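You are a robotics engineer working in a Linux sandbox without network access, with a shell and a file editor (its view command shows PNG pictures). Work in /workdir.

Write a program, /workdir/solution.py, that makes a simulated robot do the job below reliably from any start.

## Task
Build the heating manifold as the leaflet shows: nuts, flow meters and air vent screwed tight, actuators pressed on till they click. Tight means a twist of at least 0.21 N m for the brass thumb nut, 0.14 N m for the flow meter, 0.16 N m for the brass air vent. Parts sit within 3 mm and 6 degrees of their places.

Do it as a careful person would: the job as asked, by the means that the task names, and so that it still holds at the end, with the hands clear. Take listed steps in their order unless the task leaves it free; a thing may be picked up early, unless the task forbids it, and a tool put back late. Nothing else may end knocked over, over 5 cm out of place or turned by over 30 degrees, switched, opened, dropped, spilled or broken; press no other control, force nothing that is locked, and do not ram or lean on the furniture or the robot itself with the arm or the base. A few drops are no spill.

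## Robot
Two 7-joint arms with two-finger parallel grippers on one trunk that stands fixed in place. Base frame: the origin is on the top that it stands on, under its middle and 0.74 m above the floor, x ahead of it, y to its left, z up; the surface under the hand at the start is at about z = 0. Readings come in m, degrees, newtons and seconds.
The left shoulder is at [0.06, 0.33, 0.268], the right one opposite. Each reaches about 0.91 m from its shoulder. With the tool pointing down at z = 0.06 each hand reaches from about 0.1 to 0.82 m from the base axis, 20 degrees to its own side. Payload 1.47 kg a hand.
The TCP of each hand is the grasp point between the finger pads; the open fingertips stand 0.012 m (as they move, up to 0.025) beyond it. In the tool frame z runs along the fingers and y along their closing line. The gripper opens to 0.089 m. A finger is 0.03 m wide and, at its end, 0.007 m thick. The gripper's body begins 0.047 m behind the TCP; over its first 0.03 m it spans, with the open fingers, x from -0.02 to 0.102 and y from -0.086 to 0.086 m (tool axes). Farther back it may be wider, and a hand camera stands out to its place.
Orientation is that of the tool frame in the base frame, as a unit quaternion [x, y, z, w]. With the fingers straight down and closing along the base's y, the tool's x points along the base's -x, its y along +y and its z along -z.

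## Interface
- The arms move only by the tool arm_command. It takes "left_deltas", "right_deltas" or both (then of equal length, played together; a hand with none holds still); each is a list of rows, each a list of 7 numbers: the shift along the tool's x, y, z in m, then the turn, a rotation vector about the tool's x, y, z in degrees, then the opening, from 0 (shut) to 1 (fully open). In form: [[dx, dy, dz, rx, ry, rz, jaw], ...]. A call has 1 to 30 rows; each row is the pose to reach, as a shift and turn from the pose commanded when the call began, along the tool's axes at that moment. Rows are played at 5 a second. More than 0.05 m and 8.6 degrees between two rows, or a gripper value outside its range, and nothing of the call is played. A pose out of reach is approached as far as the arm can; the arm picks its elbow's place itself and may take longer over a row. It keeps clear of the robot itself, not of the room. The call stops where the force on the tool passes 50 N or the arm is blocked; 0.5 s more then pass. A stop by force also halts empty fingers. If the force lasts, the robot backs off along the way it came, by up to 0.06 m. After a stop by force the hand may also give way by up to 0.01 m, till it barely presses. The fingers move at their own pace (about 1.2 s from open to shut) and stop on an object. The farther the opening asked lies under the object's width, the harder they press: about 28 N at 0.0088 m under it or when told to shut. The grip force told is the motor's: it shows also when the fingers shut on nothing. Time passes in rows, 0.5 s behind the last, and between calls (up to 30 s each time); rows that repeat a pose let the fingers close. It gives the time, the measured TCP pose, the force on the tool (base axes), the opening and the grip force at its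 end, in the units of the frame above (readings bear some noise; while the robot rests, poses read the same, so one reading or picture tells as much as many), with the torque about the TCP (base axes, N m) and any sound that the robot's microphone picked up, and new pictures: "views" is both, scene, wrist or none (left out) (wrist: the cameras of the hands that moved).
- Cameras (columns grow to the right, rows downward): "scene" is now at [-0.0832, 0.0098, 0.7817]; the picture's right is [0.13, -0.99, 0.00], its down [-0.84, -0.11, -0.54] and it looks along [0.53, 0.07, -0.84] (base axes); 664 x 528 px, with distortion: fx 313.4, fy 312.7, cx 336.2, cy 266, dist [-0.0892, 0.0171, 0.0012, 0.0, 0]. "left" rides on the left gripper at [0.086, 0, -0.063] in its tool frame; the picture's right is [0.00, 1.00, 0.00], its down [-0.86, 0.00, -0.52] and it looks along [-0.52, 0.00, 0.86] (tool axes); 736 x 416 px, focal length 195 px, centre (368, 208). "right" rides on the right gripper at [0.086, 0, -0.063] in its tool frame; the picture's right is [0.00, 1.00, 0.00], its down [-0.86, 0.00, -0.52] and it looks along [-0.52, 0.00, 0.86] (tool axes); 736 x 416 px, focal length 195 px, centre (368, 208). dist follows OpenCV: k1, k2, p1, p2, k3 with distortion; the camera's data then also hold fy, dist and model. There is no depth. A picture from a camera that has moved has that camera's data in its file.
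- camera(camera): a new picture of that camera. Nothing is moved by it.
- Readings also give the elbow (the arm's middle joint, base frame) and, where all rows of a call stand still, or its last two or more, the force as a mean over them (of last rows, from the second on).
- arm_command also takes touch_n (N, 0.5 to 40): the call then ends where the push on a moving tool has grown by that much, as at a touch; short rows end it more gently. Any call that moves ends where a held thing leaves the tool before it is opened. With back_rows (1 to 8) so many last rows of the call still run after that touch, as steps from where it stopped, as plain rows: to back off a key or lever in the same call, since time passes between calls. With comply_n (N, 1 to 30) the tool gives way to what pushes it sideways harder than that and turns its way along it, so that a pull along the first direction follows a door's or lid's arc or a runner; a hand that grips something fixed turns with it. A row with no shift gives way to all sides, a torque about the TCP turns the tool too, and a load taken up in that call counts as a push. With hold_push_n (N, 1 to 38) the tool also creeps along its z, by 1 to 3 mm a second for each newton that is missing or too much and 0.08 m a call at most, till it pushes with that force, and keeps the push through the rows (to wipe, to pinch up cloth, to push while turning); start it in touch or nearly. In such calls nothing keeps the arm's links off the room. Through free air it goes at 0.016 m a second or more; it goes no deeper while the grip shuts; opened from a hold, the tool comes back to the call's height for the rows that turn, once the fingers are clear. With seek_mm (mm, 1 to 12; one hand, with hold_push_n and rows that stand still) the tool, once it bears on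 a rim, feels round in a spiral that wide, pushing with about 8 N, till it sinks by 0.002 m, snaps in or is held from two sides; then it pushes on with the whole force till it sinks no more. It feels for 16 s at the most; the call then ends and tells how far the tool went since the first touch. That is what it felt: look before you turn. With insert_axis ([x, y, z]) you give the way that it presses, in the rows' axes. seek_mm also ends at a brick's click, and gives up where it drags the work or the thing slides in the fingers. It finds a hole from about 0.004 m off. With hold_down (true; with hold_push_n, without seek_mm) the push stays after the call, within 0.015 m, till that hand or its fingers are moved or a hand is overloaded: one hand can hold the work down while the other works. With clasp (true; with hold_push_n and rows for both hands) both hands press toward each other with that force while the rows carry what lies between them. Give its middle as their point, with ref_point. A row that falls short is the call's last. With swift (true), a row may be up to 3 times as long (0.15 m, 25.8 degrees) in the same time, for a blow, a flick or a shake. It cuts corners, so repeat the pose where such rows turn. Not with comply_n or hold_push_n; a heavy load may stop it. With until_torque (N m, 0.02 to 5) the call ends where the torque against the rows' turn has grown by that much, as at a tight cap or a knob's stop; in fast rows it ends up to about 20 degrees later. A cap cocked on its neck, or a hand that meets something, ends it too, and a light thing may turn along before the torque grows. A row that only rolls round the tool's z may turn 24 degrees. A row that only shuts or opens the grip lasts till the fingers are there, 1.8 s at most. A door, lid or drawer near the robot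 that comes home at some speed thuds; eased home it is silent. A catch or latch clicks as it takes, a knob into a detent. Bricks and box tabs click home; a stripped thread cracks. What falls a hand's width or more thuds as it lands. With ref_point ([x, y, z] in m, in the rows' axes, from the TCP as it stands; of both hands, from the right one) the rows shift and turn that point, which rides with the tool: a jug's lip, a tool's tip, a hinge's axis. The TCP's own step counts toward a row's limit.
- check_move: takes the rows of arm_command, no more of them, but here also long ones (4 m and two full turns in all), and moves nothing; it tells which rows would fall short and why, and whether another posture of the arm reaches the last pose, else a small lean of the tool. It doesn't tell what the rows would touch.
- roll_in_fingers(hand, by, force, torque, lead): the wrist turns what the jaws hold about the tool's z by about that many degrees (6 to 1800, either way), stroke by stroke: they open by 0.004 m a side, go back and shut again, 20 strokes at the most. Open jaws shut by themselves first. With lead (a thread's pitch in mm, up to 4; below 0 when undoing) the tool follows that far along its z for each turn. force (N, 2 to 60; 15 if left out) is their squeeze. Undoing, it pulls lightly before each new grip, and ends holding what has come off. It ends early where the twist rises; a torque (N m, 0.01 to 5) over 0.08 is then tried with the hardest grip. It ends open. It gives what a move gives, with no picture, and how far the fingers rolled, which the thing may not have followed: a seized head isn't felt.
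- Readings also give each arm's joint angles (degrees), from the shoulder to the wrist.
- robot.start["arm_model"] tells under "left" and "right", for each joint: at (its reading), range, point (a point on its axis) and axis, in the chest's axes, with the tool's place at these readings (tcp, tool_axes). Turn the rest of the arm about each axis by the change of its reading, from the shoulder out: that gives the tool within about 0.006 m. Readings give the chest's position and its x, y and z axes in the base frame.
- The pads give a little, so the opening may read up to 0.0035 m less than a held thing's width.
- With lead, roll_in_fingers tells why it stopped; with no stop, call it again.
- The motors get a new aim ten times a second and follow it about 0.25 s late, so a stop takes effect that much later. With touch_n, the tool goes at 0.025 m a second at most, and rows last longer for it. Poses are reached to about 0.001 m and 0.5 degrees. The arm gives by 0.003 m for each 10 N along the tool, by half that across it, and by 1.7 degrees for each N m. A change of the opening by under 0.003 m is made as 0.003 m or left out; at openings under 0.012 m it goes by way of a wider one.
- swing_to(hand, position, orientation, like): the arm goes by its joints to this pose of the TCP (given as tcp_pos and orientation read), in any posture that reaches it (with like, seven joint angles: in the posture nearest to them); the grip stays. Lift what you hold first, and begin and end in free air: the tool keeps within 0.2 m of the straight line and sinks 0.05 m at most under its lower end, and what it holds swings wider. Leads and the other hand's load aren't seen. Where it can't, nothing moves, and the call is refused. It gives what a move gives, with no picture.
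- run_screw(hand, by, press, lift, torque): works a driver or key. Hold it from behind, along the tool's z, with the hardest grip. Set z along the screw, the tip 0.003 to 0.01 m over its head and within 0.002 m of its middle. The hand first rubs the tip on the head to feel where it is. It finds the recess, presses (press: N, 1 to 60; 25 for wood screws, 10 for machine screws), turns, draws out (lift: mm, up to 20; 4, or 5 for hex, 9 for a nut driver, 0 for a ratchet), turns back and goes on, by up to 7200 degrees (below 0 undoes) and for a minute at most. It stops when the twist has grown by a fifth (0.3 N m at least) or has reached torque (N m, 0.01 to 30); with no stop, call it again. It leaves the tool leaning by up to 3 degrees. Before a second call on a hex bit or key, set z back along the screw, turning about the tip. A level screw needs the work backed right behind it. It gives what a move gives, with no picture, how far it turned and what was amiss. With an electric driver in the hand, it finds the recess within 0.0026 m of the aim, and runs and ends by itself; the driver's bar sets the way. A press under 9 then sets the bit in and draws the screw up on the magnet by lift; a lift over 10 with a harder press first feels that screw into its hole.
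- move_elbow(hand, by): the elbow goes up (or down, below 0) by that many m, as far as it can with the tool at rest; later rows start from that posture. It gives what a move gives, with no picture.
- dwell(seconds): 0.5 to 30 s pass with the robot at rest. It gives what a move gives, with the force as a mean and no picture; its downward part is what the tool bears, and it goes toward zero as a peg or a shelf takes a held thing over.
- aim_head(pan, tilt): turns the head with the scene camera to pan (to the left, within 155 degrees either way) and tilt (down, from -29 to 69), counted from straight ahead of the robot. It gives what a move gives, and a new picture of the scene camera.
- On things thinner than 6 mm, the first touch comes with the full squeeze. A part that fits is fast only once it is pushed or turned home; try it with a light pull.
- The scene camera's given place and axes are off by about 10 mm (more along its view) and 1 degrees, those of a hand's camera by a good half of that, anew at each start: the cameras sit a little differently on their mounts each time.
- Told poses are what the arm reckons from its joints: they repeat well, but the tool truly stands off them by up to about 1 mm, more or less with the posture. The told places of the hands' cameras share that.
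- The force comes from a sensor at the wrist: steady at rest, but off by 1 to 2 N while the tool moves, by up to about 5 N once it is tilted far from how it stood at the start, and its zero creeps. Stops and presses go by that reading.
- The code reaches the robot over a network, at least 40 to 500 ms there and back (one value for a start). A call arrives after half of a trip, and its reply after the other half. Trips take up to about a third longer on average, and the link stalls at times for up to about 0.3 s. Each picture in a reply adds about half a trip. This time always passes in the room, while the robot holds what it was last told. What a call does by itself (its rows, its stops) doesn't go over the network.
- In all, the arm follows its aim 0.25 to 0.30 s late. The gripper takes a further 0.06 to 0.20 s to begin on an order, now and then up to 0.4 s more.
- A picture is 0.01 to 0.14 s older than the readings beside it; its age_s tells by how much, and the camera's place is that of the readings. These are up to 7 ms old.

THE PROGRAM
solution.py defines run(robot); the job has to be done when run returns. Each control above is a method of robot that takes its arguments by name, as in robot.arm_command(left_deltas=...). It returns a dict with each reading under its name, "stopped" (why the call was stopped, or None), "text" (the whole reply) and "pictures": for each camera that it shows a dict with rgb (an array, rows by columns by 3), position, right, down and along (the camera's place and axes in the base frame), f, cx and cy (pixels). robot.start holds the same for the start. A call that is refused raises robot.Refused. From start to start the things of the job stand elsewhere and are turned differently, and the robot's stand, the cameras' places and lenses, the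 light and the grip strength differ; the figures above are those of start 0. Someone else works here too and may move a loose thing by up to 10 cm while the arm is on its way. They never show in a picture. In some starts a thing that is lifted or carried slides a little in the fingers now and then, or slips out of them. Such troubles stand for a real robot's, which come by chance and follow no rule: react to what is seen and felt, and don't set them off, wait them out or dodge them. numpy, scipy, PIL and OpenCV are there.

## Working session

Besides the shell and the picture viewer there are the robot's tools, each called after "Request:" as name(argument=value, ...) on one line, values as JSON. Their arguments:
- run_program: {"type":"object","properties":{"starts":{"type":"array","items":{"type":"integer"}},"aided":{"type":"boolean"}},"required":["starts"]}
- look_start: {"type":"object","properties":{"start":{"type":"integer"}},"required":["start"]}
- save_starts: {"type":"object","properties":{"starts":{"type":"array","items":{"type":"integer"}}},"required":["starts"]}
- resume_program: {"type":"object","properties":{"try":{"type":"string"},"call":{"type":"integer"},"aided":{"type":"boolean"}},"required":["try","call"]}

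Start 0 reads:
time: 0.0
left_tcp_pos: [0.3895, 0.0409, 0.3237]
left_orientation: [0.0, 1.0, -0.001, 0.0]
left_ft_force: [0.0, 0.0, 0.0]
left_torque: [0.0, 0.0, 0.0]
left_grip_width: 0.0888
left_grasp_force: 0.1
left_joint angles: [32.3, -8.1, 8.2, 110.0, 1.2, 78.0, -139.8]
left_elbow: [0.0641, 0.3181, 0.565]
right_tcp_pos: [0.3506, -0.3018, 0.3251]
right_orientation: [-0.001, 1.0, 0.0, 0.0]
right_ft_force: [0.0, 0.0, 0.0]
right_torque: [0.0, 0.0, 0.0]
right_grip_width: 0.0888
right_grasp_force: 0.1
right_joint angles: [69.1, -54.0, -38.5, 130.9, -30.4, 95.4, -139.2]
right_elbow: [0.014, -0.5411, 0.473]
chest position: [-0.0002, 0.0, 0.2681]
chest axes: [[1.0, -0.0002, 0.0], [0.0002, 1.0, 0.0], [0.0, 0.0, 1.0]]
head pan, tilt: [7.3, 57.6]
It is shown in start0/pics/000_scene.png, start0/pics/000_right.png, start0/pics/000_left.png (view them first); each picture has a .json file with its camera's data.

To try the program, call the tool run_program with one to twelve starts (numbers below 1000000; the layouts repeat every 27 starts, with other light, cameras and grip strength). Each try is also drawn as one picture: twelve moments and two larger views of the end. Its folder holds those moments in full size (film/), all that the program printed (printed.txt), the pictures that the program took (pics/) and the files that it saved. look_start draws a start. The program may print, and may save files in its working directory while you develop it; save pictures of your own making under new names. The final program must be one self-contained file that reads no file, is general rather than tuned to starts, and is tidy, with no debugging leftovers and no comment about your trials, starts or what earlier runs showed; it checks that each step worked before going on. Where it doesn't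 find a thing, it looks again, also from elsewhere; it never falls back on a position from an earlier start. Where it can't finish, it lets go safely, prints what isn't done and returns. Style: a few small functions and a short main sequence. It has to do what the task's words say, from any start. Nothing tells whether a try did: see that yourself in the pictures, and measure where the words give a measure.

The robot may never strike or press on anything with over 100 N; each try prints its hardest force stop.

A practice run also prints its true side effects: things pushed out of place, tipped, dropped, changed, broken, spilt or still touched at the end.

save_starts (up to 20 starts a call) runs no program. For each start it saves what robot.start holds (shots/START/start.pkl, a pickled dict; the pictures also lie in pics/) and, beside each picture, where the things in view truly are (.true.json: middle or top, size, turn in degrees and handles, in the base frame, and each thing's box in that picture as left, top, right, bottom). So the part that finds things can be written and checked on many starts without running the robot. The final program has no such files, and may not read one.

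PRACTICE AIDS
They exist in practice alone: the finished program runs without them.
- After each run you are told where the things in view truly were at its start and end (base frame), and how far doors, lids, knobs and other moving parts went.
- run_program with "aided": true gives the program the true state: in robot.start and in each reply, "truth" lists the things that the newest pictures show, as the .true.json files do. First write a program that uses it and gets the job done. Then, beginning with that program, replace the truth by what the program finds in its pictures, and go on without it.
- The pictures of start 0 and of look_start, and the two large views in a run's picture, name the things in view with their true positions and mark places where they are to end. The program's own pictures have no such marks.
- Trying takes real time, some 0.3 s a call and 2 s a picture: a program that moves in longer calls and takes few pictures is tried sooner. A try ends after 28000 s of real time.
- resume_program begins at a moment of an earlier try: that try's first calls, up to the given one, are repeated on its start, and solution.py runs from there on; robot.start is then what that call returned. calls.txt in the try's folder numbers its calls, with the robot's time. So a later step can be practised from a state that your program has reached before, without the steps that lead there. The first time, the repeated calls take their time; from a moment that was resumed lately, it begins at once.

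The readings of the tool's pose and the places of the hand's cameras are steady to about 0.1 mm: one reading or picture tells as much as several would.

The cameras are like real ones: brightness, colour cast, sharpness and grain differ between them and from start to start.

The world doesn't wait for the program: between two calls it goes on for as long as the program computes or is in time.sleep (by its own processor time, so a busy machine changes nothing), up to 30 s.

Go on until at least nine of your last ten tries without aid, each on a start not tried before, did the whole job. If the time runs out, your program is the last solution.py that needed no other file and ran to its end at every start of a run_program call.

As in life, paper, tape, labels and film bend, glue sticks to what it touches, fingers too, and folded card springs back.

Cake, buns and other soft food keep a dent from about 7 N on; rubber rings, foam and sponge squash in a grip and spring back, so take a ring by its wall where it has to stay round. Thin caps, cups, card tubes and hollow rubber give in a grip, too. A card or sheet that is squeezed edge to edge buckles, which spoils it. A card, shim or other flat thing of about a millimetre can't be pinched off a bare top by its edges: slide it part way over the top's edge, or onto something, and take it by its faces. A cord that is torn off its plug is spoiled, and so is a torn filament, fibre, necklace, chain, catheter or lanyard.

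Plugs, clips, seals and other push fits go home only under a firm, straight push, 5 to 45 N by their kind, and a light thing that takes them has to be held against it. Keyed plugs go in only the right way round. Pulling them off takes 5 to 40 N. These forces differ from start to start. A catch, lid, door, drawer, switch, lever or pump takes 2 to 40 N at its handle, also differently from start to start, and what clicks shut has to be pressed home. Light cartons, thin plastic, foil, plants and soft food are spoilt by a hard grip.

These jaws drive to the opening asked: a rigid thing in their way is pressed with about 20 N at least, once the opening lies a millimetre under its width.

```bash
cd /workdir; ls -laR . | head -50; cat start0/pics/*.json; nproc; free -g; python3 -V; pip list 2>/dev/null
```

```text
.:
total 16
drwxr-xr-x  4 agent agent 4096 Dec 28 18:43 .
drwxr-xr-x 22 root  root  4096 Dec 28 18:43 ..
drwxr-xr-x  2 agent agent 4096 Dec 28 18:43 pics
drwxr-xr-x  3 agent agent 4096 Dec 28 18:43 start0

./pics:
total 8
drwxr-xr-x 2 agent agent 4096 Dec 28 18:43 .
drwxr-xr-x 4 agent agent 4096 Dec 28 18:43 ..

./start0:
total 12
drwxr-xr-x 3 agent agent 4096 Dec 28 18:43 .
drwxr-xr-x 4 agent agent 4096 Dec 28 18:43 ..
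drwxr-xr-x 2 agent agent 4096 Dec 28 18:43 pics

./start0/pics:
total 1304
drwxr-xr-x 2 agent agent   4096 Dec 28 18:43 .
drwxr-xr-x 3 agent agent   4096 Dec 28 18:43 ..
-rw-r--r-- 1 agent agent    195 Jan  1  1970 000_left.json
-rw-r--r-- 1 agent agent 437144 Jan  1  1970 000_left.png
-rw-r--r-- 1 agent agent    197 Jan  1  1970 000_right.json
-rw-r--r-- 1 agent agent 401753 Jan  1  1970 000_right.png
-rw-r--r-- 1 agent agent    272 Jan  1  1970 000_scene.json
-rw-r--r-- 1 agent agent 470906 Jan  1  1970 000_scene.png
{"position": [0.3031, 0.0417, 0.3866], "right": [0.0006, 1.0, -0.0019], "down": [0.8555, 0.0005, 0.5179], "along": [0.5179, -0.0019, -0.8555], "f": 194.6, "cx": 368.0, "cy": 208.0, "age_s": 0.07}{"position": [0.2647, -0.3016, 0.3884], "right": [-0.0002, 1.0, -0.001], "down": [0.8558, 0.0008, 0.5174], "along": [0.5174, -0.0006, -0.8558], "f": 194.6, "cx": 368.0, "cy": 208.0, "age_s": 0.089}{"position": [-0.0832, 0.0098, 0.7817], "right": [0.1262, -0.992, 0.0], "down": [-0.8373, -0.1065, -0.5362], "along": [0.532, 0.0677, -0.8441], "f": 313.4, "cx": 336.2, "cy": 266.0, "fy": 312.7, "dist": [-0.0892, 0.0171, 0.0012, 0.0, 0], "model": "radial", "age_s": 0.078}2
               total        used        free      shared  buff/cache   available
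Mem:               3           0           3           0           0           3
Swap:              0           0           0
Python 3.13.15
```

View /workdir/start0/pics/000_scene.png

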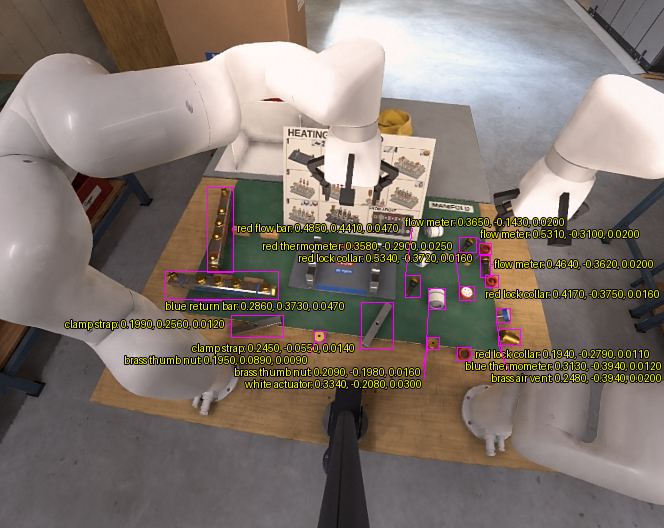

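View /workdir/start0/pics/000_left.png

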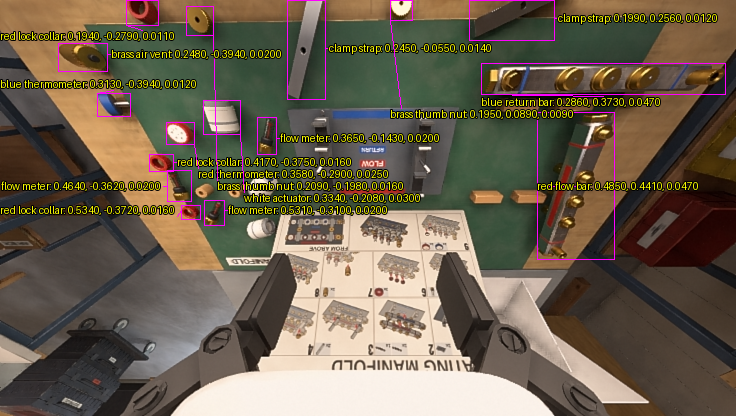

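View /workdir/start0/pics/000_right.png

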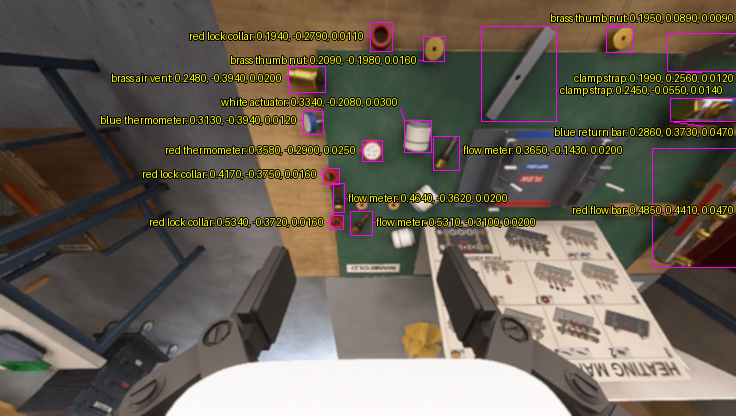

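Request:
save_starts(starts=[0,1,2,3,4,5,6,7,8,9,10,11,12,13,14,15,16,17,18,19])

```text
shots/0: start.pkl, pics/000_scene.true.json, pics/000_right.true.json, pics/000_left.true.json
shots/1: start.pkl, pics/000_scene.true.json, pics/000_right.true.json, pics/000_left.true.json
shots/2: start.pkl, pics/000_scene.true.json, pics/000_right.true.json, pics/000_left.true.json
shots/3: start.pkl, pics/000_scene.true.json, pics/000_right.true.json, pics/000_left.true.json
shots/4: start.pkl, pics/000_scene.true.json, pics/000_right.true.json, pics/000_left.true.json
shots/5: start.pkl, pics/000_scene.true.json, pics/000_right.true.json, pics/000_left.true.json
shots/6: start.pkl, pics/000_scene.true.json, pics/000_right.true.json, pics/000_left.true.json
shots/7: start.pkl, pics/000_scene.true.json, pics/000_right.true.json, pics/000_left.true.json
shots/8: start.pkl, pics/000_scene.true.json, pics/000_right.true.json, pics/000_left.true.json
shots/9: start.pkl, pics/000_scene.true.json, pics/000_right.true.json, pics/000_left.true.json
shots/10: start.pkl, pics/000_scene.true.json, pics/000_right.true.json, pics/000_left.true.json
shots/11: start.pkl, pics/000_scene.true.json, pics/000_right.true.json, pics/000_left.true.json
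shots/12: start.pkl, pics/000_scene.true.json, pics/000_right.true.json, pics/000_left.true.json
shots/13: start.pkl, pics/000_scene.true.json, pics/000_right.true.json, pics/000_left.true.json
shots/14: start.pkl, pics/000_scene.true.json, pics/000_right.true.json, pics/000_left.true.json
shots/15: start.pkl, pics/000_scene.true.json, pics/000_right.true.json, pics/000_left.true.json
shots/16: start.pkl, pics/000_scene.true.json, pics/000_right.true.json, pics/000_left.true.json
shots/17: start.pkl, pics/000_scene.true.json, pics/000_right.true.json, pics/000_left.true.json
shots/18: start.pkl, pics/000_scene.true.json, pics/000_right.true.json, pics/000_left.true.json
shots/19: start.pkl, pics/000_scene.true.json, pics/000_right.true.json, pics/000_left.true.json
```

Request:
look_start(start=1)

```text
time: 0.0
left_tcp_pos: [0.3897, 0.0407, 0.2887]
left_orientation: [0.0, 1.0, 0.0, 0.0]
left_ft_force: [0.0, 0.0, 0.0]
left_torque: [0.0, 0.0, 0.0]
left_grip_width: 0.0888
left_grasp_force: 0.3
left_joint angles: [32.5, -7.8, 8.2, 115.4, 1.2, 72.3, -139.7]
left_elbow: [0.066, 0.3168, 0.5649]
right_tcp_pos: [0.4547, -0.3639, 0.3059]
right_orientation: [0.0, 1.0, 0.0, 0.0]
right_ft_force: [0.0, 0.0, 0.0]
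right_torque: [0.0, 0.0, 0.0]
right_grip_width: 0.0888
right_grasp_force: 0.0
right_joint angles: [-61.5, -25.3, 46.7, 120.0, 18.5, 78.6, 158.4]
right_elbow: [0.049, -0.2301, 0.5483]
chest position: [0.0, -0.0, 0.268]
chest axes: [[1.0, 0.0, 0.0], [0.0, 1.0, 0.0], [0.0, 0.0, 1.0]]
head pan, tilt: [-3.8, 60.1]
pictures: runs/002_start1/pics/000_scene.png, runs/002_start1/pics/000_right.png, runs/002_start1/pics/000_left.png
```

```bash
cd /workdir; python3 -c "
import sys,pkgutil
print(sorted(m.name for m in pkgutil.iter_modules() if 'site-packages' in str(m.module_finder)))
import cv2,numpy,scipy;print(cv2.__version__,numpy.__version__,scipy.__version__)"; which gcc g++ cc; lscpu | head -30
```

```text
['OpenGL', 'PIL', 'absl', 'etils', 'fsspec', 'glfw', 'importlib_resources', 'mujoco', 'numpy', 'scipy', 'typing_extensions', 'zipp']
4.12.0 2.3.5 1.16.1which: no gcc in (/usr/local/sbin:/usr/local/bin:/usr/sbin:/usr/bin:/sbin:/bin)
which: no g++ in (/usr/local/sbin:/usr/local/bin:/usr/sbin:/usr/bin:/sbin:/bin)
which: no cc in (/usr/local/sbin:/usr/local/bin:/usr/sbin:/usr/bin:/sbin:/bin)
bash: lscpu: command not found
```

View /workdir/runs/002_start1/pics/000_scene.png

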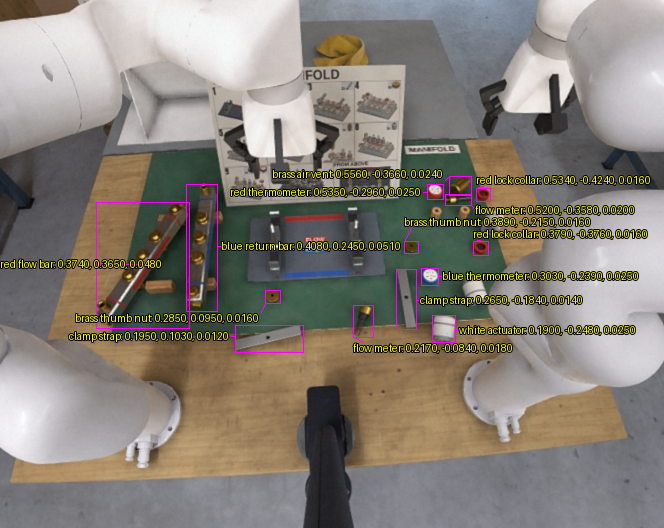

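Request:
save_starts(starts=[20,21,22,23,24,25,26,27,28,54])

```text
shots/20: start.pkl, pics/000_scene.true.json, pics/000_right.true.json, pics/000_left.true.json
shots/21: start.pkl, pics/000_scene.true.json, pics/000_right.true.json, pics/000_left.true.json
shots/22: start.pkl, pics/000_scene.true.json, pics/000_right.true.json, pics/000_left.true.json
shots/23: start.pkl, pics/000_scene.true.json, pics/000_right.true.json, pics/000_left.true.json
shots/24: start.pkl, pics/000_scene.true.json, pics/000_right.true.json, pics/000_left.true.json
shots/25: start.pkl, pics/000_scene.true.json, pics/000_right.true.json, pics/000_left.true.json
shots/26: start.pkl, pics/000_scene.true.json, pics/000_right.true.json, pics/000_left.true.json
shots/27: start.pkl, pics/000_scene.true.json, pics/000_right.true.json, pics/000_left.true.json
shots/28: start.pkl, pics/000_scene.true.json, pics/000_right.true.json, pics/000_left.true.json
shots/54: start.pkl, pics/000_scene.true.json, pics/000_right.true.json, pics/000_left.true.json
```

```bash
cd /workdir; cat > /tmp/a.py <<'E'
import json,glob,collections
for s in range(20):
    seen={}
    for c in ('scene','left','right'):
        d=json.load(open(f'shots/{s}/pics/000_{c}.true.json'))
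        for t in d['things']:
            seen[(t['name'],tuple(t['centre']))]=t
    if s<4:
        print('start',s)
        for k in sorted(seen):
            t=seen[k];print('  ',{a:b for a,b in t.items() if a!='box'})
    else: print(s,len(seen),collections.Counter(k[0] for k in seen))
E
python3 /tmp/a.py; ls shots/0/pics; MUJOCO_GL=osmesa python3 -c "
import mujoco;print(mujoco.__version__)
m=mujoco.MjModel.from_xml_string('<mujoco><worldbody><light pos=\"0 0 1\"/><geom size=\".1\"/></worldbody></mujoco>')
r=mujoco.Renderer(m,100,100);d=mujoco.MjData(m);mujoco.mj_forward(m,d);r.update_scene(d);print(r.render().mean())"
```

```text
start 0
   {'name': 'blue return bar', 'centre': [0.286, 0.373, 0.047], 'size': [0.31, 0.032, 0.075], 'yaw': 90.0, 'tilt': 0, 'foot_top_z': [0.009, 0.084]}
   {'name': 'blue thermometer', 'centre': [0.313, -0.394, 0.012], 'size': [0.036, 0.036, 0.031], 'yaw': 174.0, 'tilt': 53, 'foot_top_z': [-0.015, 0.038]}
   {'name': 'brass air vent', 'centre': [0.248, -0.394, 0.02], 'size': [0.031, 0.031, 0.056], 'yaw': -60.0, 'tilt': 72, 'foot_top_z': [-0.006, 0.047]}
   {'name': 'brass thumb nut', 'centre': [0.195, 0.089, 0.009], 'size': [0.028, 0.028, 0.014], 'yaw': -163.0, 'tilt': 15, 'foot_top_z': [-0.003, 0.02]}
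   {'name': 'brass thumb nut', 'centre': [0.209, -0.198, 0.016], 'size': [0.028, 0.028, 0.014], 'yaw': -128.0, 'tilt': 0, 'foot_top_z': [0.009, 0.023]}
   {'name': 'clamp strap', 'centre': [0.199, 0.256, 0.012], 'size': [0.02, 0.132, 0.015], 'yaw': -159.0, 'tilt': 4, 'foot_top_z': [0.0, 0.024]}
   {'name': 'clamp strap', 'centre': [0.245, -0.055, 0.014], 'size': [0.02, 0.132, 0.015], 'yaw': 65.0, 'tilt': 3, 'foot_top_z': [0.003, 0.025]}
   {'name': 'flow meter', 'centre': [0.365, -0.143, 0.02], 'size': [0.026, 0.026, 0.062], 'yaw': -143.0, 'tilt': 97, 'foot_top_z': [0.001, 0.038]}
   {'name': 'flow meter', 'centre': [0.464, -0.362, 0.02], 'size': [0.026, 0.026, 0.062], 'yaw': 99.0, 'tilt': 97, 'foot_top_z': [-0.002, 0.041]}
   {'name': 'flow meter', 'centre': [0.531, -0.31, 0.02], 'size': [0.026, 0.026, 0.062], 'yaw': -157.0, 'tilt': 97, 'foot_top_z': [0.001, 0.038]}
   {'name': 'red flow bar', 'centre': [0.485, 0.441, 0.047], 'size': [0.31, 0.032, 0.075], 'yaw': 11.0, 'tilt': 0, 'foot_top_z': [0.009, 0.084]}
   {'name': 'red lock collar', 'centre': [0.194, -0.279, 0.011], 'size': [0.031, 0.031, 0.013], 'yaw': -122.0, 'tilt': 19, 'foot_top_z': [-0.002, 0.024]}
   {'name': 'red lock collar', 'centre': [0.417, -0.375, 0.016], 'size': [0.031, 0.031, 0.013], 'yaw': 8.0, 'tilt': 0, 'foot_top_z': [0.009, 0.022]}
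   {'name': 'red lock collar', 'centre': [0.534, -0.372, 0.016], 'size': [0.031, 0.031, 0.013], 'yaw': -156.0, 'tilt': 0, 'foot_top_z': [0.009, 0.022]}
   {'name': 'red thermometer', 'centre': [0.358, -0.29, 0.025], 'size': [0.036, 0.036, 0.031], 'yaw': -60.0, 'tilt': 0, 'foot_top_z': [0.009, 0.04]}
   {'name': 'white actuator', 'centre': [0.334, -0.208, 0.03], 'size': [0.042, 0.042, 0.051], 'yaw': 87.0, 'tilt': 90, 'foot_top_z': [0.001, 0.059]}
start 1
   {'name': 'blue return bar', 'centre': [0.408, 0.245, 0.051], 'size': [0.31, 0.032, 0.075], 'yaw': 0.0, 'tilt': 0, 'foot_top_z': [0.013, 0.088]}
   {'name': 'blue thermometer', 'centre': [0.303, -0.239, 0.025], 'size': [0.036, 0.036, 0.031], 'yaw': 89.0, 'tilt': 0, 'foot_top_z': [0.009, 0.04]}
   {'name': 'brass air vent', 'centre': [0.556, -0.366, 0.024], 'size': [0.031, 0.031, 0.056], 'yaw': -142.0, 'tilt': 90, 'foot_top_z': [0.006, 0.042]}
   {'name': 'brass thumb nut', 'centre': [0.285, 0.095, 0.016], 'size': [0.028, 0.028, 0.014], 'yaw': -160.0, 'tilt': 0, 'foot_top_z': [0.009, 0.023]}
   {'name': 'brass thumb nut', 'centre': [0.389, -0.215, 0.016], 'size': [0.028, 0.028, 0.014], 'yaw': 57.0, 'tilt': 0, 'foot_top_z': [0.009, 0.023]}
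   {'name': 'clamp strap', 'centre': [0.195, 0.103, 0.012], 'size': [0.02, 0.132, 0.015], 'yaw': -170.0, 'tilt': 4, 'foot_top_z': [0.0, 0.024]}
   {'name': 'clamp strap', 'centre': [0.265, -0.184, 0.014], 'size': [0.02, 0.132, 0.015], 'yaw': -90.0, 'tilt': 2, 'foot_top_z': [0.004, 0.024]}
   {'name': 'flow meter', 'centre': [0.217, -0.084, 0.018], 'size': [0.026, 0.026, 0.062], 'yaw': -139.0, 'tilt': 101, 'foot_top_z': [-0.004, 0.041]}
   {'name': 'flow meter', 'centre': [0.244, -0.5, 0.011], 'size': [0.026, 0.026, 0.062], 'yaw': 95.0, 'tilt': 97, 'foot_top_z': [-0.011, 0.033]}
   {'name': 'flow meter', 'centre': [0.52, -0.358, 0.02], 'size': [0.026, 0.026, 0.062], 'yaw': 4.0, 'tilt': 97, 'foot_top_z': [-0.002, 0.042]}
   {'name': 'red flow bar', 'centre': [0.374, 0.365, 0.048], 'size': [0.31, 0.032, 0.075], 'yaw': 155.0, 'tilt': 1, 'foot_top_z': [0.007, 0.089]}
   {'name': 'red lock collar', 'centre': [0.313, -0.443, 0.011], 'size': [0.031, 0.031, 0.013], 'yaw': 134.0, 'tilt': 19, 'foot_top_z': [-0.002, 0.025]}
   {'name': 'red lock collar', 'centre': [0.379, -0.376, 0.016], 'size': [0.031, 0.031, 0.013], 'yaw': 160.0, 'tilt': 0, 'foot_top_z': [0.009, 0.022]}
   {'name': 'red lock collar', 'centre': [0.534, -0.424, 0.016], 'size': [0.031, 0.031, 0.013], 'yaw': 122.0, 'tilt': 0, 'foot_top_z': [0.009, 0.022]}
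   {'name': 'red thermometer', 'centre': [0.535, -0.296, 0.025], 'size': [0.036, 0.036, 0.031], 'yaw': 135.0, 'tilt': 0, 'foot_top_z': [0.009, 0.04]}
   {'name': 'white actuator', 'centre': [0.19, -0.248, 0.025], 'size': [0.042, 0.042, 0.051], 'yaw': -153.0, 'tilt': 72, 'foot_top_z': [-0.008, 0.057]}
start 2
   {'name': 'blue return bar', 'centre': [0.232, 0.181, 0.047], 'size': [0.31, 0.032, 0.075], 'yaw': -160.0, 'tilt': 3, 'foot_top_z': [0.002, 0.091]}
   {'name': 'blue thermometer', 'centre': [0.282, -0.392, 0.025], 'size': [0.036, 0.036, 0.031], 'yaw': 159.0, 'tilt': 0, 'foot_top_z': [0.009, 0.04]}
   {'name': 'brass air vent', 'centre': [0.536, -0.336, 0.024], 'size': [0.031, 0.031, 0.056], 'yaw': -131.0, 'tilt': 90, 'foot_top_z': [0.006, 0.042]}
   {'name': 'brass thumb nut', 'centre': [0.238, -0.064, 0.016], 'size': [0.028, 0.028, 0.014], 'yaw': -30.0, 'tilt': 0, 'foot_top_z': [0.009, 0.023]}
   {'name': 'brass thumb nut', 'centre': [0.271, -0.292, 0.016], 'size': [0.028, 0.028, 0.014], 'yaw': 83.0, 'tilt': 0, 'foot_top_z': [0.009, 0.023]}
   {'name': 'clamp strap', 'centre': [0.196, -0.147, 0.012], 'size': [0.02, 0.132, 0.015], 'yaw': 92.0, 'tilt': 4, 'foot_top_z': [0.0, 0.024]}
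   {'name': 'clamp strap', 'centre': [0.219, 0.046, 0.013], 'size': [0.02, 0.132, 0.015], 'yaw': 128.0, 'tilt': 5, 'foot_top_z': [0.0, 0.025]}
   {'name': 'flow meter', 'centre': [0.223, -0.206, 0.02], 'size': [0.026, 0.026, 0.062], 'yaw': -164.0, 'tilt': 97, 'foot_top_z': [0.001, 0.038]}
   {'name': 'flow meter', 'centre': [0.414, -0.514, 0.011], 'size': [0.026, 0.026, 0.062], 'yaw': 139.0, 'tilt': 97, 'foot_top_z': [-0.01, 0.032]}
   {'name': 'flow meter', 'centre': [0.447, -0.486, 0.016], 'size': [0.026, 0.026, 0.062], 'yaw': 4.0, 'tilt': 84, 'foot_top_z': [-0.003, 0.034]}
   {'name': 'red flow bar', 'centre': [0.426, 0.287, 0.051], 'size': [0.31, 0.032, 0.075], 'yaw': -177.0, 'tilt': 0, 'foot_top_z': [0.013, 0.088]}
   {'name': 'red lock collar', 'centre': [0.192, -0.309, 0.007], 'size': [0.031, 0.031, 0.013], 'yaw': 33.0, 'tilt': 0, 'foot_top_z': [0.0, 0.013]}
   {'name': 'red lock collar', 'centre': [0.23, -0.478, 0.016], 'size': [0.031, 0.031, 0.013], 'yaw': 104.0, 'tilt': 0, 'foot_top_z': [0.009, 0.022]}
   {'name': 'red lock collar', 'centre': [0.391, -0.409, 0.016], 'size': [0.031, 0.031, 0.013], 'yaw': 98.0, 'tilt': 0, 'foot_top_z': [0.009, 0.022]}
   {'name': 'red thermometer', 'centre': [0.511, -0.474, 0.025], 'size': [0.036, 0.036, 0.031], 'yaw': 20.0, 'tilt': 0, 'foot_top_z': [0.009, 0.04]}
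   {'name': 'white actuator', 'centre': [0.445, -0.279, 0.03], 'size': [0.042, 0.042, 0.051], 'yaw': 15.0, 'tilt': 90, 'foot_top_z': [0.005, 0.055]}
start 3
   {'name': 'blue return bar', 'centre': [0.259, 0.222, 0.03], 'size': [0.31, 0.032, 0.075], 'yaw': 167.0, 'tilt': 82, 'foot_top_z': [0.005, 0.056]}
   {'name': 'blue thermometer', 'centre': [0.502, -0.334, 0.025], 'size': [0.036, 0.036, 0.031], 'yaw': -39.0, 'tilt': 0, 'foot_top_z': [0.009, 0.04]}
   {'name': 'brass air vent', 'centre': [0.035, -0.094, 0.016], 'size': [0.031, 0.031, 0.056], 'yaw': 173.0, 'tilt': 90, 'foot_top_z': [-0.001, 0.032]}
   {'name': 'brass thumb nut', 'centre': [0.227, -0.302, 0.016], 'size': [0.028, 0.028, 0.014], 'yaw': 98.0, 'tilt': 0, 'foot_top_z': [0.009, 0.023]}
   {'name': 'brass thumb nut', 'centre': [0.231, 0.351, 0.016], 'size': [0.028, 0.028, 0.014], 'yaw': 91.0, 'tilt': 0, 'foot_top_z': [0.009, 0.023]}
   {'name': 'clamp strap', 'centre': [0.159, 0.089, 0.014], 'size': [0.02, 0.132, 0.015], 'yaw': 168.0, 'tilt': 10, 'foot_top_z': [0.0, 0.027]}
   {'name': 'clamp strap', 'centre': [0.218, 0.133, 0.017], 'size': [0.02, 0.132, 0.015], 'yaw': 0.0, 'tilt': 0, 'foot_top_z': [0.009, 0.024]}
   {'name': 'flow meter', 'centre': [0.226, -0.012, 0.02], 'size': [0.026, 0.026, 0.062], 'yaw': -140.0, 'tilt': 97, 'foot_top_z': [0.001, 0.038]}
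   {'name': 'flow meter', 'centre': [0.29, -0.187, 0.02], 'size': [0.026, 0.026, 0.062], 'yaw': 115.0, 'tilt': 97, 'foot_top_z': [0.001, 0.038]}
   {'name': 'flow meter', 'centre': [0.341, -0.296, 0.02], 'size': [0.026, 0.026, 0.062], 'yaw': 128.0, 'tilt': 97, 'foot_top_z': [0.001, 0.038]}
   {'name': 'red flow bar', 'centre': [0.421, 0.463, 0.047], 'size': [0.31, 0.032, 0.075], 'yaw': -40.0, 'tilt': 0, 'foot_top_z': [0.009, 0.084]}
   {'name': 'red lock collar', 'centre': [0.169, -0.339, 0.016], 'size': [0.031, 0.031, 0.013], 'yaw': 171.0, 'tilt': 0, 'foot_top_z': [0.009, 0.022]}
   {'name': 'red lock collar', 'centre': [0.481, -0.264, 0.016], 'size': [0.031, 0.031, 0.013], 'yaw': 36.0, 'tilt': 0, 'foot_top_z': [0.009, 0.022]}
   {'name': 'red lock collar', 'centre': [0.528, -0.206, 0.016], 'size': [0.031, 0.031, 0.013], 'yaw': 38.0, 'tilt': 0, 'foot_top_z': [0.009, 0.022]}
   {'name': 'red thermometer', 'centre': [0.346, -0.176, 0.025], 'size': [0.036, 0.036, 0.031], 'yaw': -86.0, 'tilt': 0, 'foot_top_z': [0.009, 0.04]}
   {'name': 'white actuator', 'centre': [0.413, -0.138, 0.03], 'size': [0.042, 0.042, 0.051], 'yaw': 123.0, 'tilt': 90, 'foot_top_z': [0.0, 0.06]}
4 16 Counter({'red lock collar': 3, 'flow meter': 3, 'clamp strap': 2, 'brass thumb nut': 2, 'red flow bar': 1, 'blue return bar': 1, 'red thermometer': 1, 'blue thermometer': 1, 'brass air vent': 1, 'white actuator': 1})
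5 16 Counter({'red lock collar': 3, 'flow meter': 3, 'clamp strap': 2, 'brass thumb nut': 2, 'red flow bar': 1, 'blue return bar': 1, 'red thermometer': 1, 'blue thermometer': 1, 'brass air vent': 1, 'white actuator': 1})
6 16 Counter({'flow meter': 3, 'clamp strap': 2, 'red lock collar': 2, 'brass thumb nut': 2, 'white actuator': 2, 'red flow bar': 1, 'blue return bar': 1, 'red thermometer': 1, 'blue thermometer': 1, 'brass air vent': 1})
7 16 Counter({'red lock collar': 3, 'flow meter': 3, 'clamp strap': 2, 'brass thumb nut': 2, 'red flow bar': 1, 'blue return bar': 1, 'red thermometer': 1, 'blue thermometer': 1, 'brass air vent': 1, 'white actuator': 1})
8 16 Counter({'red lock collar': 3, 'flow meter': 3, 'clamp strap': 2, 'brass thumb nut': 2, 'red flow bar': 1, 'blue return bar': 1, 'red thermometer': 1, 'blue thermometer': 1, 'brass air vent': 1, 'white actuator': 1})
9 16 Counter({'red lock collar': 3, 'flow meter': 3, 'clamp strap': 2, 'brass thumb nut': 2, 'red flow bar': 1, 'blue return bar': 1, 'red thermometer': 1, 'blue thermometer': 1, 'brass air vent': 1, 'white actuator': 1})
10 16 Counter({'red lock collar': 3, 'flow meter': 3, 'clamp strap': 2, 'brass thumb nut': 2, 'red flow bar': 1, 'blue return bar': 1, 'red thermometer': 1, 'blue thermometer': 1, 'brass air vent': 1, 'white actuator': 1})
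11 16 Counter({'red lock collar': 3, 'flow meter': 3, 'clamp strap': 2, 'brass thumb nut': 2, 'white actuator': 2, 'red flow bar': 1, 'blue return bar': 1, 'blue thermometer': 1, 'brass air vent': 1})
12 16 Counter({'red lock collar': 3, 'flow meter': 3, 'clamp strap': 2, 'brass thumb nut': 2, 'red flow bar': 1, 'blue return bar': 1, 'red thermometer': 1, 'blue thermometer': 1, 'brass air vent': 1, 'white actuator': 1})
13 16 Counter({'flow meter': 3, 'white actuator': 3, 'clamp strap': 2, 'red lock collar': 2, 'red flow bar': 1, 'blue return bar': 1, 'red thermometer': 1, 'blue thermometer': 1, 'brass thumb nut': 1, 'brass air vent': 1})
14 16 Counter({'red lock collar': 3, 'flow meter': 3, 'clamp strap': 2, 'brass thumb nut': 2, 'red flow bar': 1, 'blue return bar': 1, 'red thermometer': 1, 'blue thermometer': 1, 'brass air vent': 1, 'white actuator': 1})
15 16 Counter({'red lock collar': 3, 'flow meter': 3, 'clamp strap': 2, 'brass thumb nut': 2, 'red flow bar': 1, 'blue return bar': 1, 'red thermometer': 1, 'blue thermometer': 1, 'brass air vent': 1, 'white actuator': 1})
16 16 Counter({'red lock collar': 3, 'flow meter': 3, 'clamp strap': 2, 'brass thumb nut': 2, 'red flow bar': 1, 'blue return bar': 1, 'red thermometer': 1, 'blue thermometer': 1, 'brass air vent': 1, 'white actuator': 1})
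17 16 Counter({'flow meter': 3, 'clamp strap': 2, 'red lock collar': 2, 'brass thumb nut': 2, 'white actuator': 2, 'red flow bar': 1, 'blue return bar': 1, 'red thermometer': 1, 'blue thermometer': 1, 'brass air vent': 1})
18 16 Counter({'red lock collar': 3, 'flow meter': 3, 'clamp strap': 2, 'brass thumb nut': 2, 'red flow bar': 1, 'blue return bar': 1, 'red thermometer': 1, 'blue thermometer': 1, 'brass air vent': 1, 'white actuator': 1})
19 16 Counter({'red lock collar': 3, 'flow meter': 3, 'clamp strap': 2, 'brass thumb nut': 2, 'red flow bar': 1, 'blue return bar': 1, 'red thermometer': 1, 'blue thermometer': 1, 'brass air vent': 1, 'white actuator': 1})
000_left.json
000_left.png
000_left.true.json
000_right.json
000_right.png
000_right.true.json
000_scene.json
000_scene.png
000_scene.true.jsonTraceback (most recent call last):
  File "<string>", line 2, in <module>
    import mujoco;print(mujoco.__version__)
    ^^^^^^^^^^^^^
    from mujoco.rendering.classic.renderer import Renderer  # pytype: disable=import-error
    ^^^^^^^^^^^^^^^^^^^^^^^^^^^^^^^^^^^^^^^^^^^^^^^^^^^^^^
    from mujoco.rendering.classic import gl_context
    from mujoco.osmesa import GLContext as _GLContext
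    from OpenGL import GL
    from OpenGL.GL.VERSION.GL_1_1 import *
    from OpenGL.raw.GL.VERSION.GL_1_1 import *
    from OpenGL.raw.GL import _errors
    _error_checker = _ErrorChecker( _p, _p.GL.glGetError )
                                        ^^^^^^^^^^^^^^^^
AttributeError: 'NoneType' object has no attribute 'glGetError'
```

```bash
mkdir -p /workdir/dev; cd /workdir; cat > dev/base.py <<'E'
import numpy as np, cv2, os, sys, pickle, time
from scipy.spatial.transform import Rotation as Rot
DOWN=np.diag([-1.,1.,-1.])
def Rz(a): return Rot.from_euler('z',a,degrees=True).as_matrix()
def Ry(a): return Rot.from_euler('y',a,degrees=True).as_matrix()
def Rx(a): return Rot.from_euler('x',a,degrees=True).as_matrix()
CAMP=np.array([0.086,0,-0.063])
class Arm:
    def __init__(s,robot,side):
        s.robot=robot;s.side=side;s.jaw=1.0;s.read(robot.start);s.sync()
    def read(s,r):
        s.r=r
        s.mp=np.array(r[s.side+'_tcp_pos']);s.mR=Rot.from_quat(r[s.side+'_orientation']).as_matrix()
    def sync(s): s.p=s.mp.copy();s.R=s.mR.copy()
    def go(s,p=None,R=None,jaw=None,step=0.04,rstep=8,hold=1,**kw):
        p=s.p if p is None else np.array(p,float);R=s.R if R is None else R
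        if jaw is not None: s.jaw=jaw
        rv=Rot.from_matrix(s.R.T@R).as_rotvec(degrees=True)
        n=max(1,int(np.ceil(max(np.linalg.norm(p-s.p)/step,np.linalg.norm(rv)/rstep))))
        poses=[(s.p+(p-s.p)*k/n, s.R@Rot.from_rotvec(rv*k/n,degrees=True).as_matrix()) for k in range(1,n+1)]
        poses+= [poses[-1]]*hold
        while poses:
            ch,poses=poses[:20],poses[20:]
            rows=[list(s.R.T@(q-s.p))+list(Rot.from_matrix(s.R.T@Q).as_rotvec(degrees=True))+[s.jaw] for q,Q in ch]
            r=s.robot.arm_command(**{s.side+'_deltas':[[float(x) for x in w] for w in rows]},**kw)
            s.read(r);s.p,s.R=ch[-1]
            if r['stopped']:
                print('STOP',r['text']);s.sync();break
        return r
    def pic(s):
        return s.robot.camera(camera=s.side)['pictures'][s.side]
E
cat > solution.py <<'E'
import sys; sys.path.insert(0,'/workdir/dev')
from base import *
def run(robot):
    print(os.getcwd(), [a for a in dir(robot)])
    L=Arm(robot,'left');R=Arm(robot,'right')
    print(robot.start.get('truth'))
    r=L.go([0.40,0.0,0.25],Ry(-35)@DOWN)
    print(r['text']); print({k:v for k,v in r.items() if k!='text'})
    L.pic()
    L.go([0.47,0.0,0.25],Ry(-35)@DOWN);L.pic()
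    L.go([0.40,0.0,0.25],DOWN)
    L.go([0.40,0.0,0.13],Ry(25)@DOWN);L.pic()
    L.go([0.40,0.0,0.25],DOWN)
    L.go([0.35,0.35,0.25],Ry(25)@DOWN);L.pic()
    r=robot.camera(camera='scene');print(r['text'],r.get('truth'))
    R.go([0.40,-0.3,0.13],Ry(25)@DOWN);R.pic()
    R.go([0.25,-0.3,0.13],Ry(25)@DOWN);R.pic()
E
```

```text
(no output)
```

Request:
run_program(starts=[0], aided=true)

```text
start 0: the program ran to its end; ended at 20 s after 15 calls; force stops 0; side effects: none; picture: runs/004_start0/film.png
truly, at the start (base frame, m): red flow bar middle [0.485, 0.441, 0.047], turned 11.0 degrees; blue return bar middle [0.286, 0.373, 0.047], turned 90.0 degrees; clamp strap middle [0.199, 0.256, 0.012], turned -159.0 degrees; clamp strap middle [0.245, -0.055, 0.014], turned 65.0 degrees; red lock collar middle [0.194, -0.279, 0.011], turned -122.0 degrees; red lock collar middle [0.417, -0.375, 0.016], turned 8.0 degrees; red lock collar middle [0.534, -0.372, 0.016], turned -156.0 degrees; red thermometer middle [0.358, -0.29, 0.025], turned -60.0 degrees; blue thermometer middle [0.313, -0.394, 0.012], turned 174.0 degrees; brass thumb nut middle [0.195, 0.089, 0.009], turned -163.0 degrees; brass thumb nut middle [0.209, -0.198, 0.016], turned -128.0 degrees; flow meter middle [0.531, -0.31, 0.02], turned -157.0 degrees; flow meter middle [0.365, -0.143, 0.02], turned -143.0 degrees; flow meter middle [0.464, -0.362, 0.02], turned 99.0 degrees; brass air vent middle [0.248, -0.394, 0.02], turned -60.0 degrees; white actuator middle [0.334, -0.208, 0.03], turned 87.0 degrees
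truly, at the end (base frame, m): red flow bar middle [0.485, 0.441, 0.047], turned 11.0 degrees; blue return bar middle [0.286, 0.373, 0.047], turned 90.0 degrees; clamp strap middle [0.199, 0.256, 0.012], turned -159.0 degrees; clamp strap middle [0.245, -0.055, 0.014], turned 65.0 degrees; red lock collar middle [0.194, -0.279, 0.011], turned -122.0 degrees; red lock collar middle [0.417, -0.375, 0.016], turned 8.0 degrees; red lock collar middle [0.534, -0.372, 0.016], turned -156.0 degrees; red thermometer middle [0.358, -0.29, 0.025], turned -60.0 degrees; blue thermometer middle [0.313, -0.394, 0.012], turned 174.0 degrees; brass thumb nut middle [0.195, 0.089, 0.009], turned -163.0 degrees; brass thumb nut middle [0.209, -0.198, 0.016], turned -128.0 degrees; flow meter middle [0.531, -0.31, 0.02], turned -157.0 degrees; flow meter middle [0.365, -0.143, 0.02], turned -143.0 degrees; flow meter middle [0.464, -0.362, 0.02], turned 99.0 degrees; brass air vent middle [0.248, -0.394, 0.02], turned -60.0 degrees; white actuator middle [0.334, -0.208, 0.03], turned 87.0 degrees
or', 'centre': [0.334, -0.208, 0.03], 'size': [0.042, 0.042, 0.051], 'yaw': 87.0, 'tilt': 90, 'foot_top_z': [0.001, 0.059]}], 'pictures': {}}
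taken [{'name': 'red flow bar', 'centre': [0.485, 0.441, 0.047], 'size': [0.31, 0.032, 0.075], 'yaw': 11.0, 'tilt': 0, 'foot_top_z': [0.009, 0.084]}, {'name': 'blue return bar', 'centre': [0.286, 0.373, 0.047], 'size': [0.31, 0.032, 0.075], 'yaw': 90.0, 'tilt': 0, 'foot_top_z': [0.009, 0.084]}, {'name': 'clamp strap', 'centre': [0.199, 0.256, 0.012], 'size': [0.02, 0.132, 0.015], 'yaw': -159.0, 'tilt': 4, 'foot_top_z': [0.0, 0.024]}, {'name': 'clamp strap', 'centre': [0.245, -0.055, 0.014], 'size': [0.02, 0.132, 0.015], 'yaw': 65.0, 'tilt': 3, 'foot_top_z': [0.003, 0.025]}, {'name': 'red lock collar', 'centre': [0.194, -0.279, 0.011], 'size': [0.031, 0.031, 0.013], 'yaw': -122.0, 'tilt': 19, 'foot_top_z': [-0.002, 0.024]}, {'name': 'red lock collar', 'centre': [0.417, -0.375, 0.016], 'size': [0.031, 0.031, 0.013], 'yaw': 8.0, 'tilt': 0, 'foot_top_z': [0.009, 0.022]}, {'name': 'red lock collar', 'centre': [0.534, -0.372, 0.016], 'size': [0.031, 0.031, 0.013], 'yaw': -156.0, 'tilt': 0, 'foot_top_z': [0.009, 0.022]}, {'name': 'red thermometer', 'centre': [0.358, -0.29, 0.025], 'size': [0.036, 0.036, 0.031], 'yaw': -60.0, 'tilt': 0, 'foot_top_z': [0.009, 0.04]}, {'name': 'blue thermometer', 'centre': [0.313, -0.394, 0.012], 'size': [0.036, 0.036, 0.031], 'yaw': 174.0, 'tilt': 53, 'foot_top_z': [-0.015, 0.038]}, {'name': 'brass thumb nut', 'centre': [0.195, 0.089, 0.009], 'size': [0.028, 0.028, 0.014], 'yaw': -163.0, 'tilt': 15, 'foot_top_z': [-0.003, 0.02]}, {'name': 'brass thumb nut', 'centre': [0.209, -0.198, 0.016], 'size': [0.028, 0.028, 0.014], 'yaw': -128.0, 'tilt': 0, 'foot_top_z': [0.009, 0.023]}, {'name': 'flow meter', 'centre': [0.531, -0.31, 0.02], 'size': [0.026, 0.026, 0.062], 'yaw': -157.0, 'tilt': 97, 'foot_top_z': [0.001, 0.038]}, {'name': 'flow meter', 'centre':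 [0.365, -0.143, 0.02], 'size': [0.026, 0.026, 0.062], 'yaw': -143.0, 'tilt': 97, 'foot_top_z': [0.001, 0.038]}, {'name': 'flow meter', 'centre': [0.464, -0.362, 0.02], 'size': [0.026, 0.026, 0.062], 'yaw': 99.0, 'tilt': 97, 'foot_top_z': [-0.002, 0.041]}, {'name': 'brass air vent', 'centre': [0.248, -0.394, 0.02], 'size': [0.031, 0.031, 0.056], 'yaw': -60.0, 'tilt': 72, 'foot_top_z': [-0.006, 0.047]}, {'name': 'white actuator', 'centre': [0.334, -0.208, 0.03], 'size': [0.042, 0.042, 0.051], 'yaw': 87.0, 'tilt': 90, 'foot_top_z': [0.001, 0.059]}]
```

```bash
cd /workdir; ls -R runs/004_start0; cut -c1-600 runs/004_start0/printed.txt; cat runs/004_start0/calls.txt | cut -c1-300
```

```text
runs/004_start0:
calls.txt
film
film.png
pics
printed.txt
solution.py

runs/004_start0/film:
00_0s.png
01_0s.png
02_6s.png
03_6s.png
04_13s.png
05_13s.png
06_14s.png
07_14s.png
08_19s.png
09_19s.png
10_20s.png
11_20s.png

runs/004_start0/pics:
000_left.json
000_left.png
000_right.json
000_right.png
000_scene.json
000_scene.png
002_left.json
002_left.png
004_left.json
004_left.png
008_left.json
008_left.png
012_left.json
012_left.png
013_scene.json
013_scene.png
015_right.json
015_right.png
017_right.json
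017_right.png
/workdir/runs/004_start0 ['Refused', '__class__', '__delattr__', '__dict__', '__dir__', '__doc__', '__eq__', '__firstlineno__', '__format__', '__ge__', '__getattr__', '__getattribute__', '__getstate__', '__gt__', '__hash__', '__init__', '__init_subclass__', '__le__', '__lt__', '__module__', '__ne__', '__new__', '__reduce__', '__reduce_ex__', '__repr__', '__setattr__', '__sizeof__', '__static_attributes__', '__str__', '__subclasshook__', '__weakref__', '_answer', '_n', 'start']
[{'name': 'red flow bar', 'centre': [0.485, 0.441, 0.047], 'size': [0.31, 0.032, 0.075], 'yaw': 11.0, 'tilt': 0, 'foot_top_z': [0.009, 0.084]}, {'name': 'blue return bar', 'centre': [0.286, 0.373, 0.047], 'size': [0.31, 0.032, 0.075], 'yaw': 90.0, 'tilt': 0, 'foot_top_z': [0.009, 0.084]}, {'name': 'clamp strap', 'centre': [0.199, 0.256, 0.012], 'size': [0.02, 0.132, 0.015], 'yaw': -159.0, 'tilt': 4, 'foot_top_z': [0.0, 0.024]}, {'name': 'clamp strap', 'centre': [0.245, -0.055, 0.014], 'size': [0.02, 0.132, 0.015], 'yaw': 65.0, 'tilt': 3, 'foot_top_z': [0.003, 0.025]}, {'name': 'red lock collar
time: 1.9
left_tcp_pos: [0.3999, -0.0007, 0.2501]
left_orientation: [0.0, 0.953, 0.002, 0.302]
left_ft_force: [0.2, -0.2, 0.4]
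left_torque: [0.0, 0.06, -0.02]
left_grip_width: 0.0888
left_grasp_force: 0.1
left_joint angles: [29.2, -13.8, 22.9, 135.8, -35.6, 40.1, -103.1]
left_elbow: [0.03, 0.323, 0.564]
right_tcp_pos: [0.3506, -0.3018, 0.325]
right_orientation: [-0.001, 1.0, -0.001, 0.0]
right_ft_force: [0.0, 0.0, -0.1]
right_torque: [0.0, 0.0, 0.0]
right_grip_width: 0.0888
right_grasp_force: 0.0
right_joint angles: [69.1, -54.0, -38.5, 130.9, -30.4, 95.4, -139.2]
right_elbow: [0.014, -0.5411, 0.473]
left joints allow a turn about the tool's z of: [70.0, -340.0]
chest position: [-0.0002, 0.0, 0.2681]
chest axes: [[1.0, 0.0, 0.0], [0.0, 1.0, 0.0], [0.0, 0.0, 1.0]]
head pan, tilt: [7.3, 57.6]
{'stopped': None, 'time': 1.9, 'left_tcp_pos': [0.3999, -0.0007, 0.2501], 'left_orientation': [0.0, 0.953, 0.002, 0.302], 'left_ft_force': [0.2, -0.2, 0.4], 'left_torque': [0.0, 0.06, -0.02], 'left_grip_width': 0.0888, 'left_grasp_force': 0.1, 'left_joint angles': [29.2, -13.8, 22.9, 135.8, -35.6, 40.1, -103.1], 'left_elbow': [0.03, 0.323, 0.564], 'right_tcp_pos': [0.3506, -0.3018, 0.325], 'right_orientation': [-0.001, 1.0, -0.001, 0.0], 'right_ft_force': [0.0, 0.0, -0.1], 'right_torque': [0.0, 0.0, 0.0], 'right_grip_width': 0.0888, 'right_grasp_force': 0.0, 'right_joint angles': [69.1, -54.0,
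taken [{'name': 'red flow bar', 'centre': [0.485, 0.441, 0.047], 'size': [0.31, 0.032, 0.075], 'yaw': 11.0, 'tilt': 0, 'foot_top_z': [0.009, 0.084]}, {'name': 'blue return bar', 'centre': [0.286, 0.373, 0.047], 'size': [0.31, 0.032, 0.075], 'yaw': 90.0, 'tilt': 0, 'foot_top_z': [0.009, 0.084]}, {'name': 'clamp strap', 'centre': [0.199, 0.256, 0.012], 'size': [0.02, 0.132, 0.015], 'yaw': -159.0, 'tilt': 4, 'foot_top_z': [0.0, 0.024]}, {'name': 'clamp strap', 'centre': [0.245, -0.055, 0.014], 'size': [0.02, 0.132, 0.015], 'yaw': 65.0, 'tilt': 3, 'foot_top_z': [0.003, 0.025]}, {'name': 'red lock 
1 1.9 s arm_command
2 2.3 s camera
3 3.9 s arm_command
4 4.2 s camera
5 6.4 s arm_command
6 8.2 s arm_command
7 8.6 s camera
8 10.6 s arm_command
9 13.4 s arm_command
10 13.7 s camera
11 14.2 s camera
12 16.6 s arm_command
13 17.0 s camera
14 19.0 s arm_command
15 19.3 s camera
```

```bash
cd /workdir; cat > dev/up.py <<'E'
import cv2,sys
# up.py out scale rot file [x0 y0 x1 y1]
out,sc,rot,f=sys.argv[1],float(sys.argv[2]),int(sys.argv[3]),sys.argv[4]
im=cv2.imread(f)
if len(sys.argv)>5:
    x0,y0,x1,y1=map(int,sys.argv[5:9]);im=im[y0:y1,x0:x1]
if rot: im=im[::-1,::-1]
cv2.imwrite(out,cv2.resize(im,None,fx=sc,fy=sc,interpolation=cv2.INTER_CUBIC))
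E
P=runs/004_start0/pics; for i in 002_left 004_left 008_left 012_left 015_right 017_right; do python3 dev/up.py /tmp/$i.png 2 1 $P/$i.png; done
```

```text
(no output)
```

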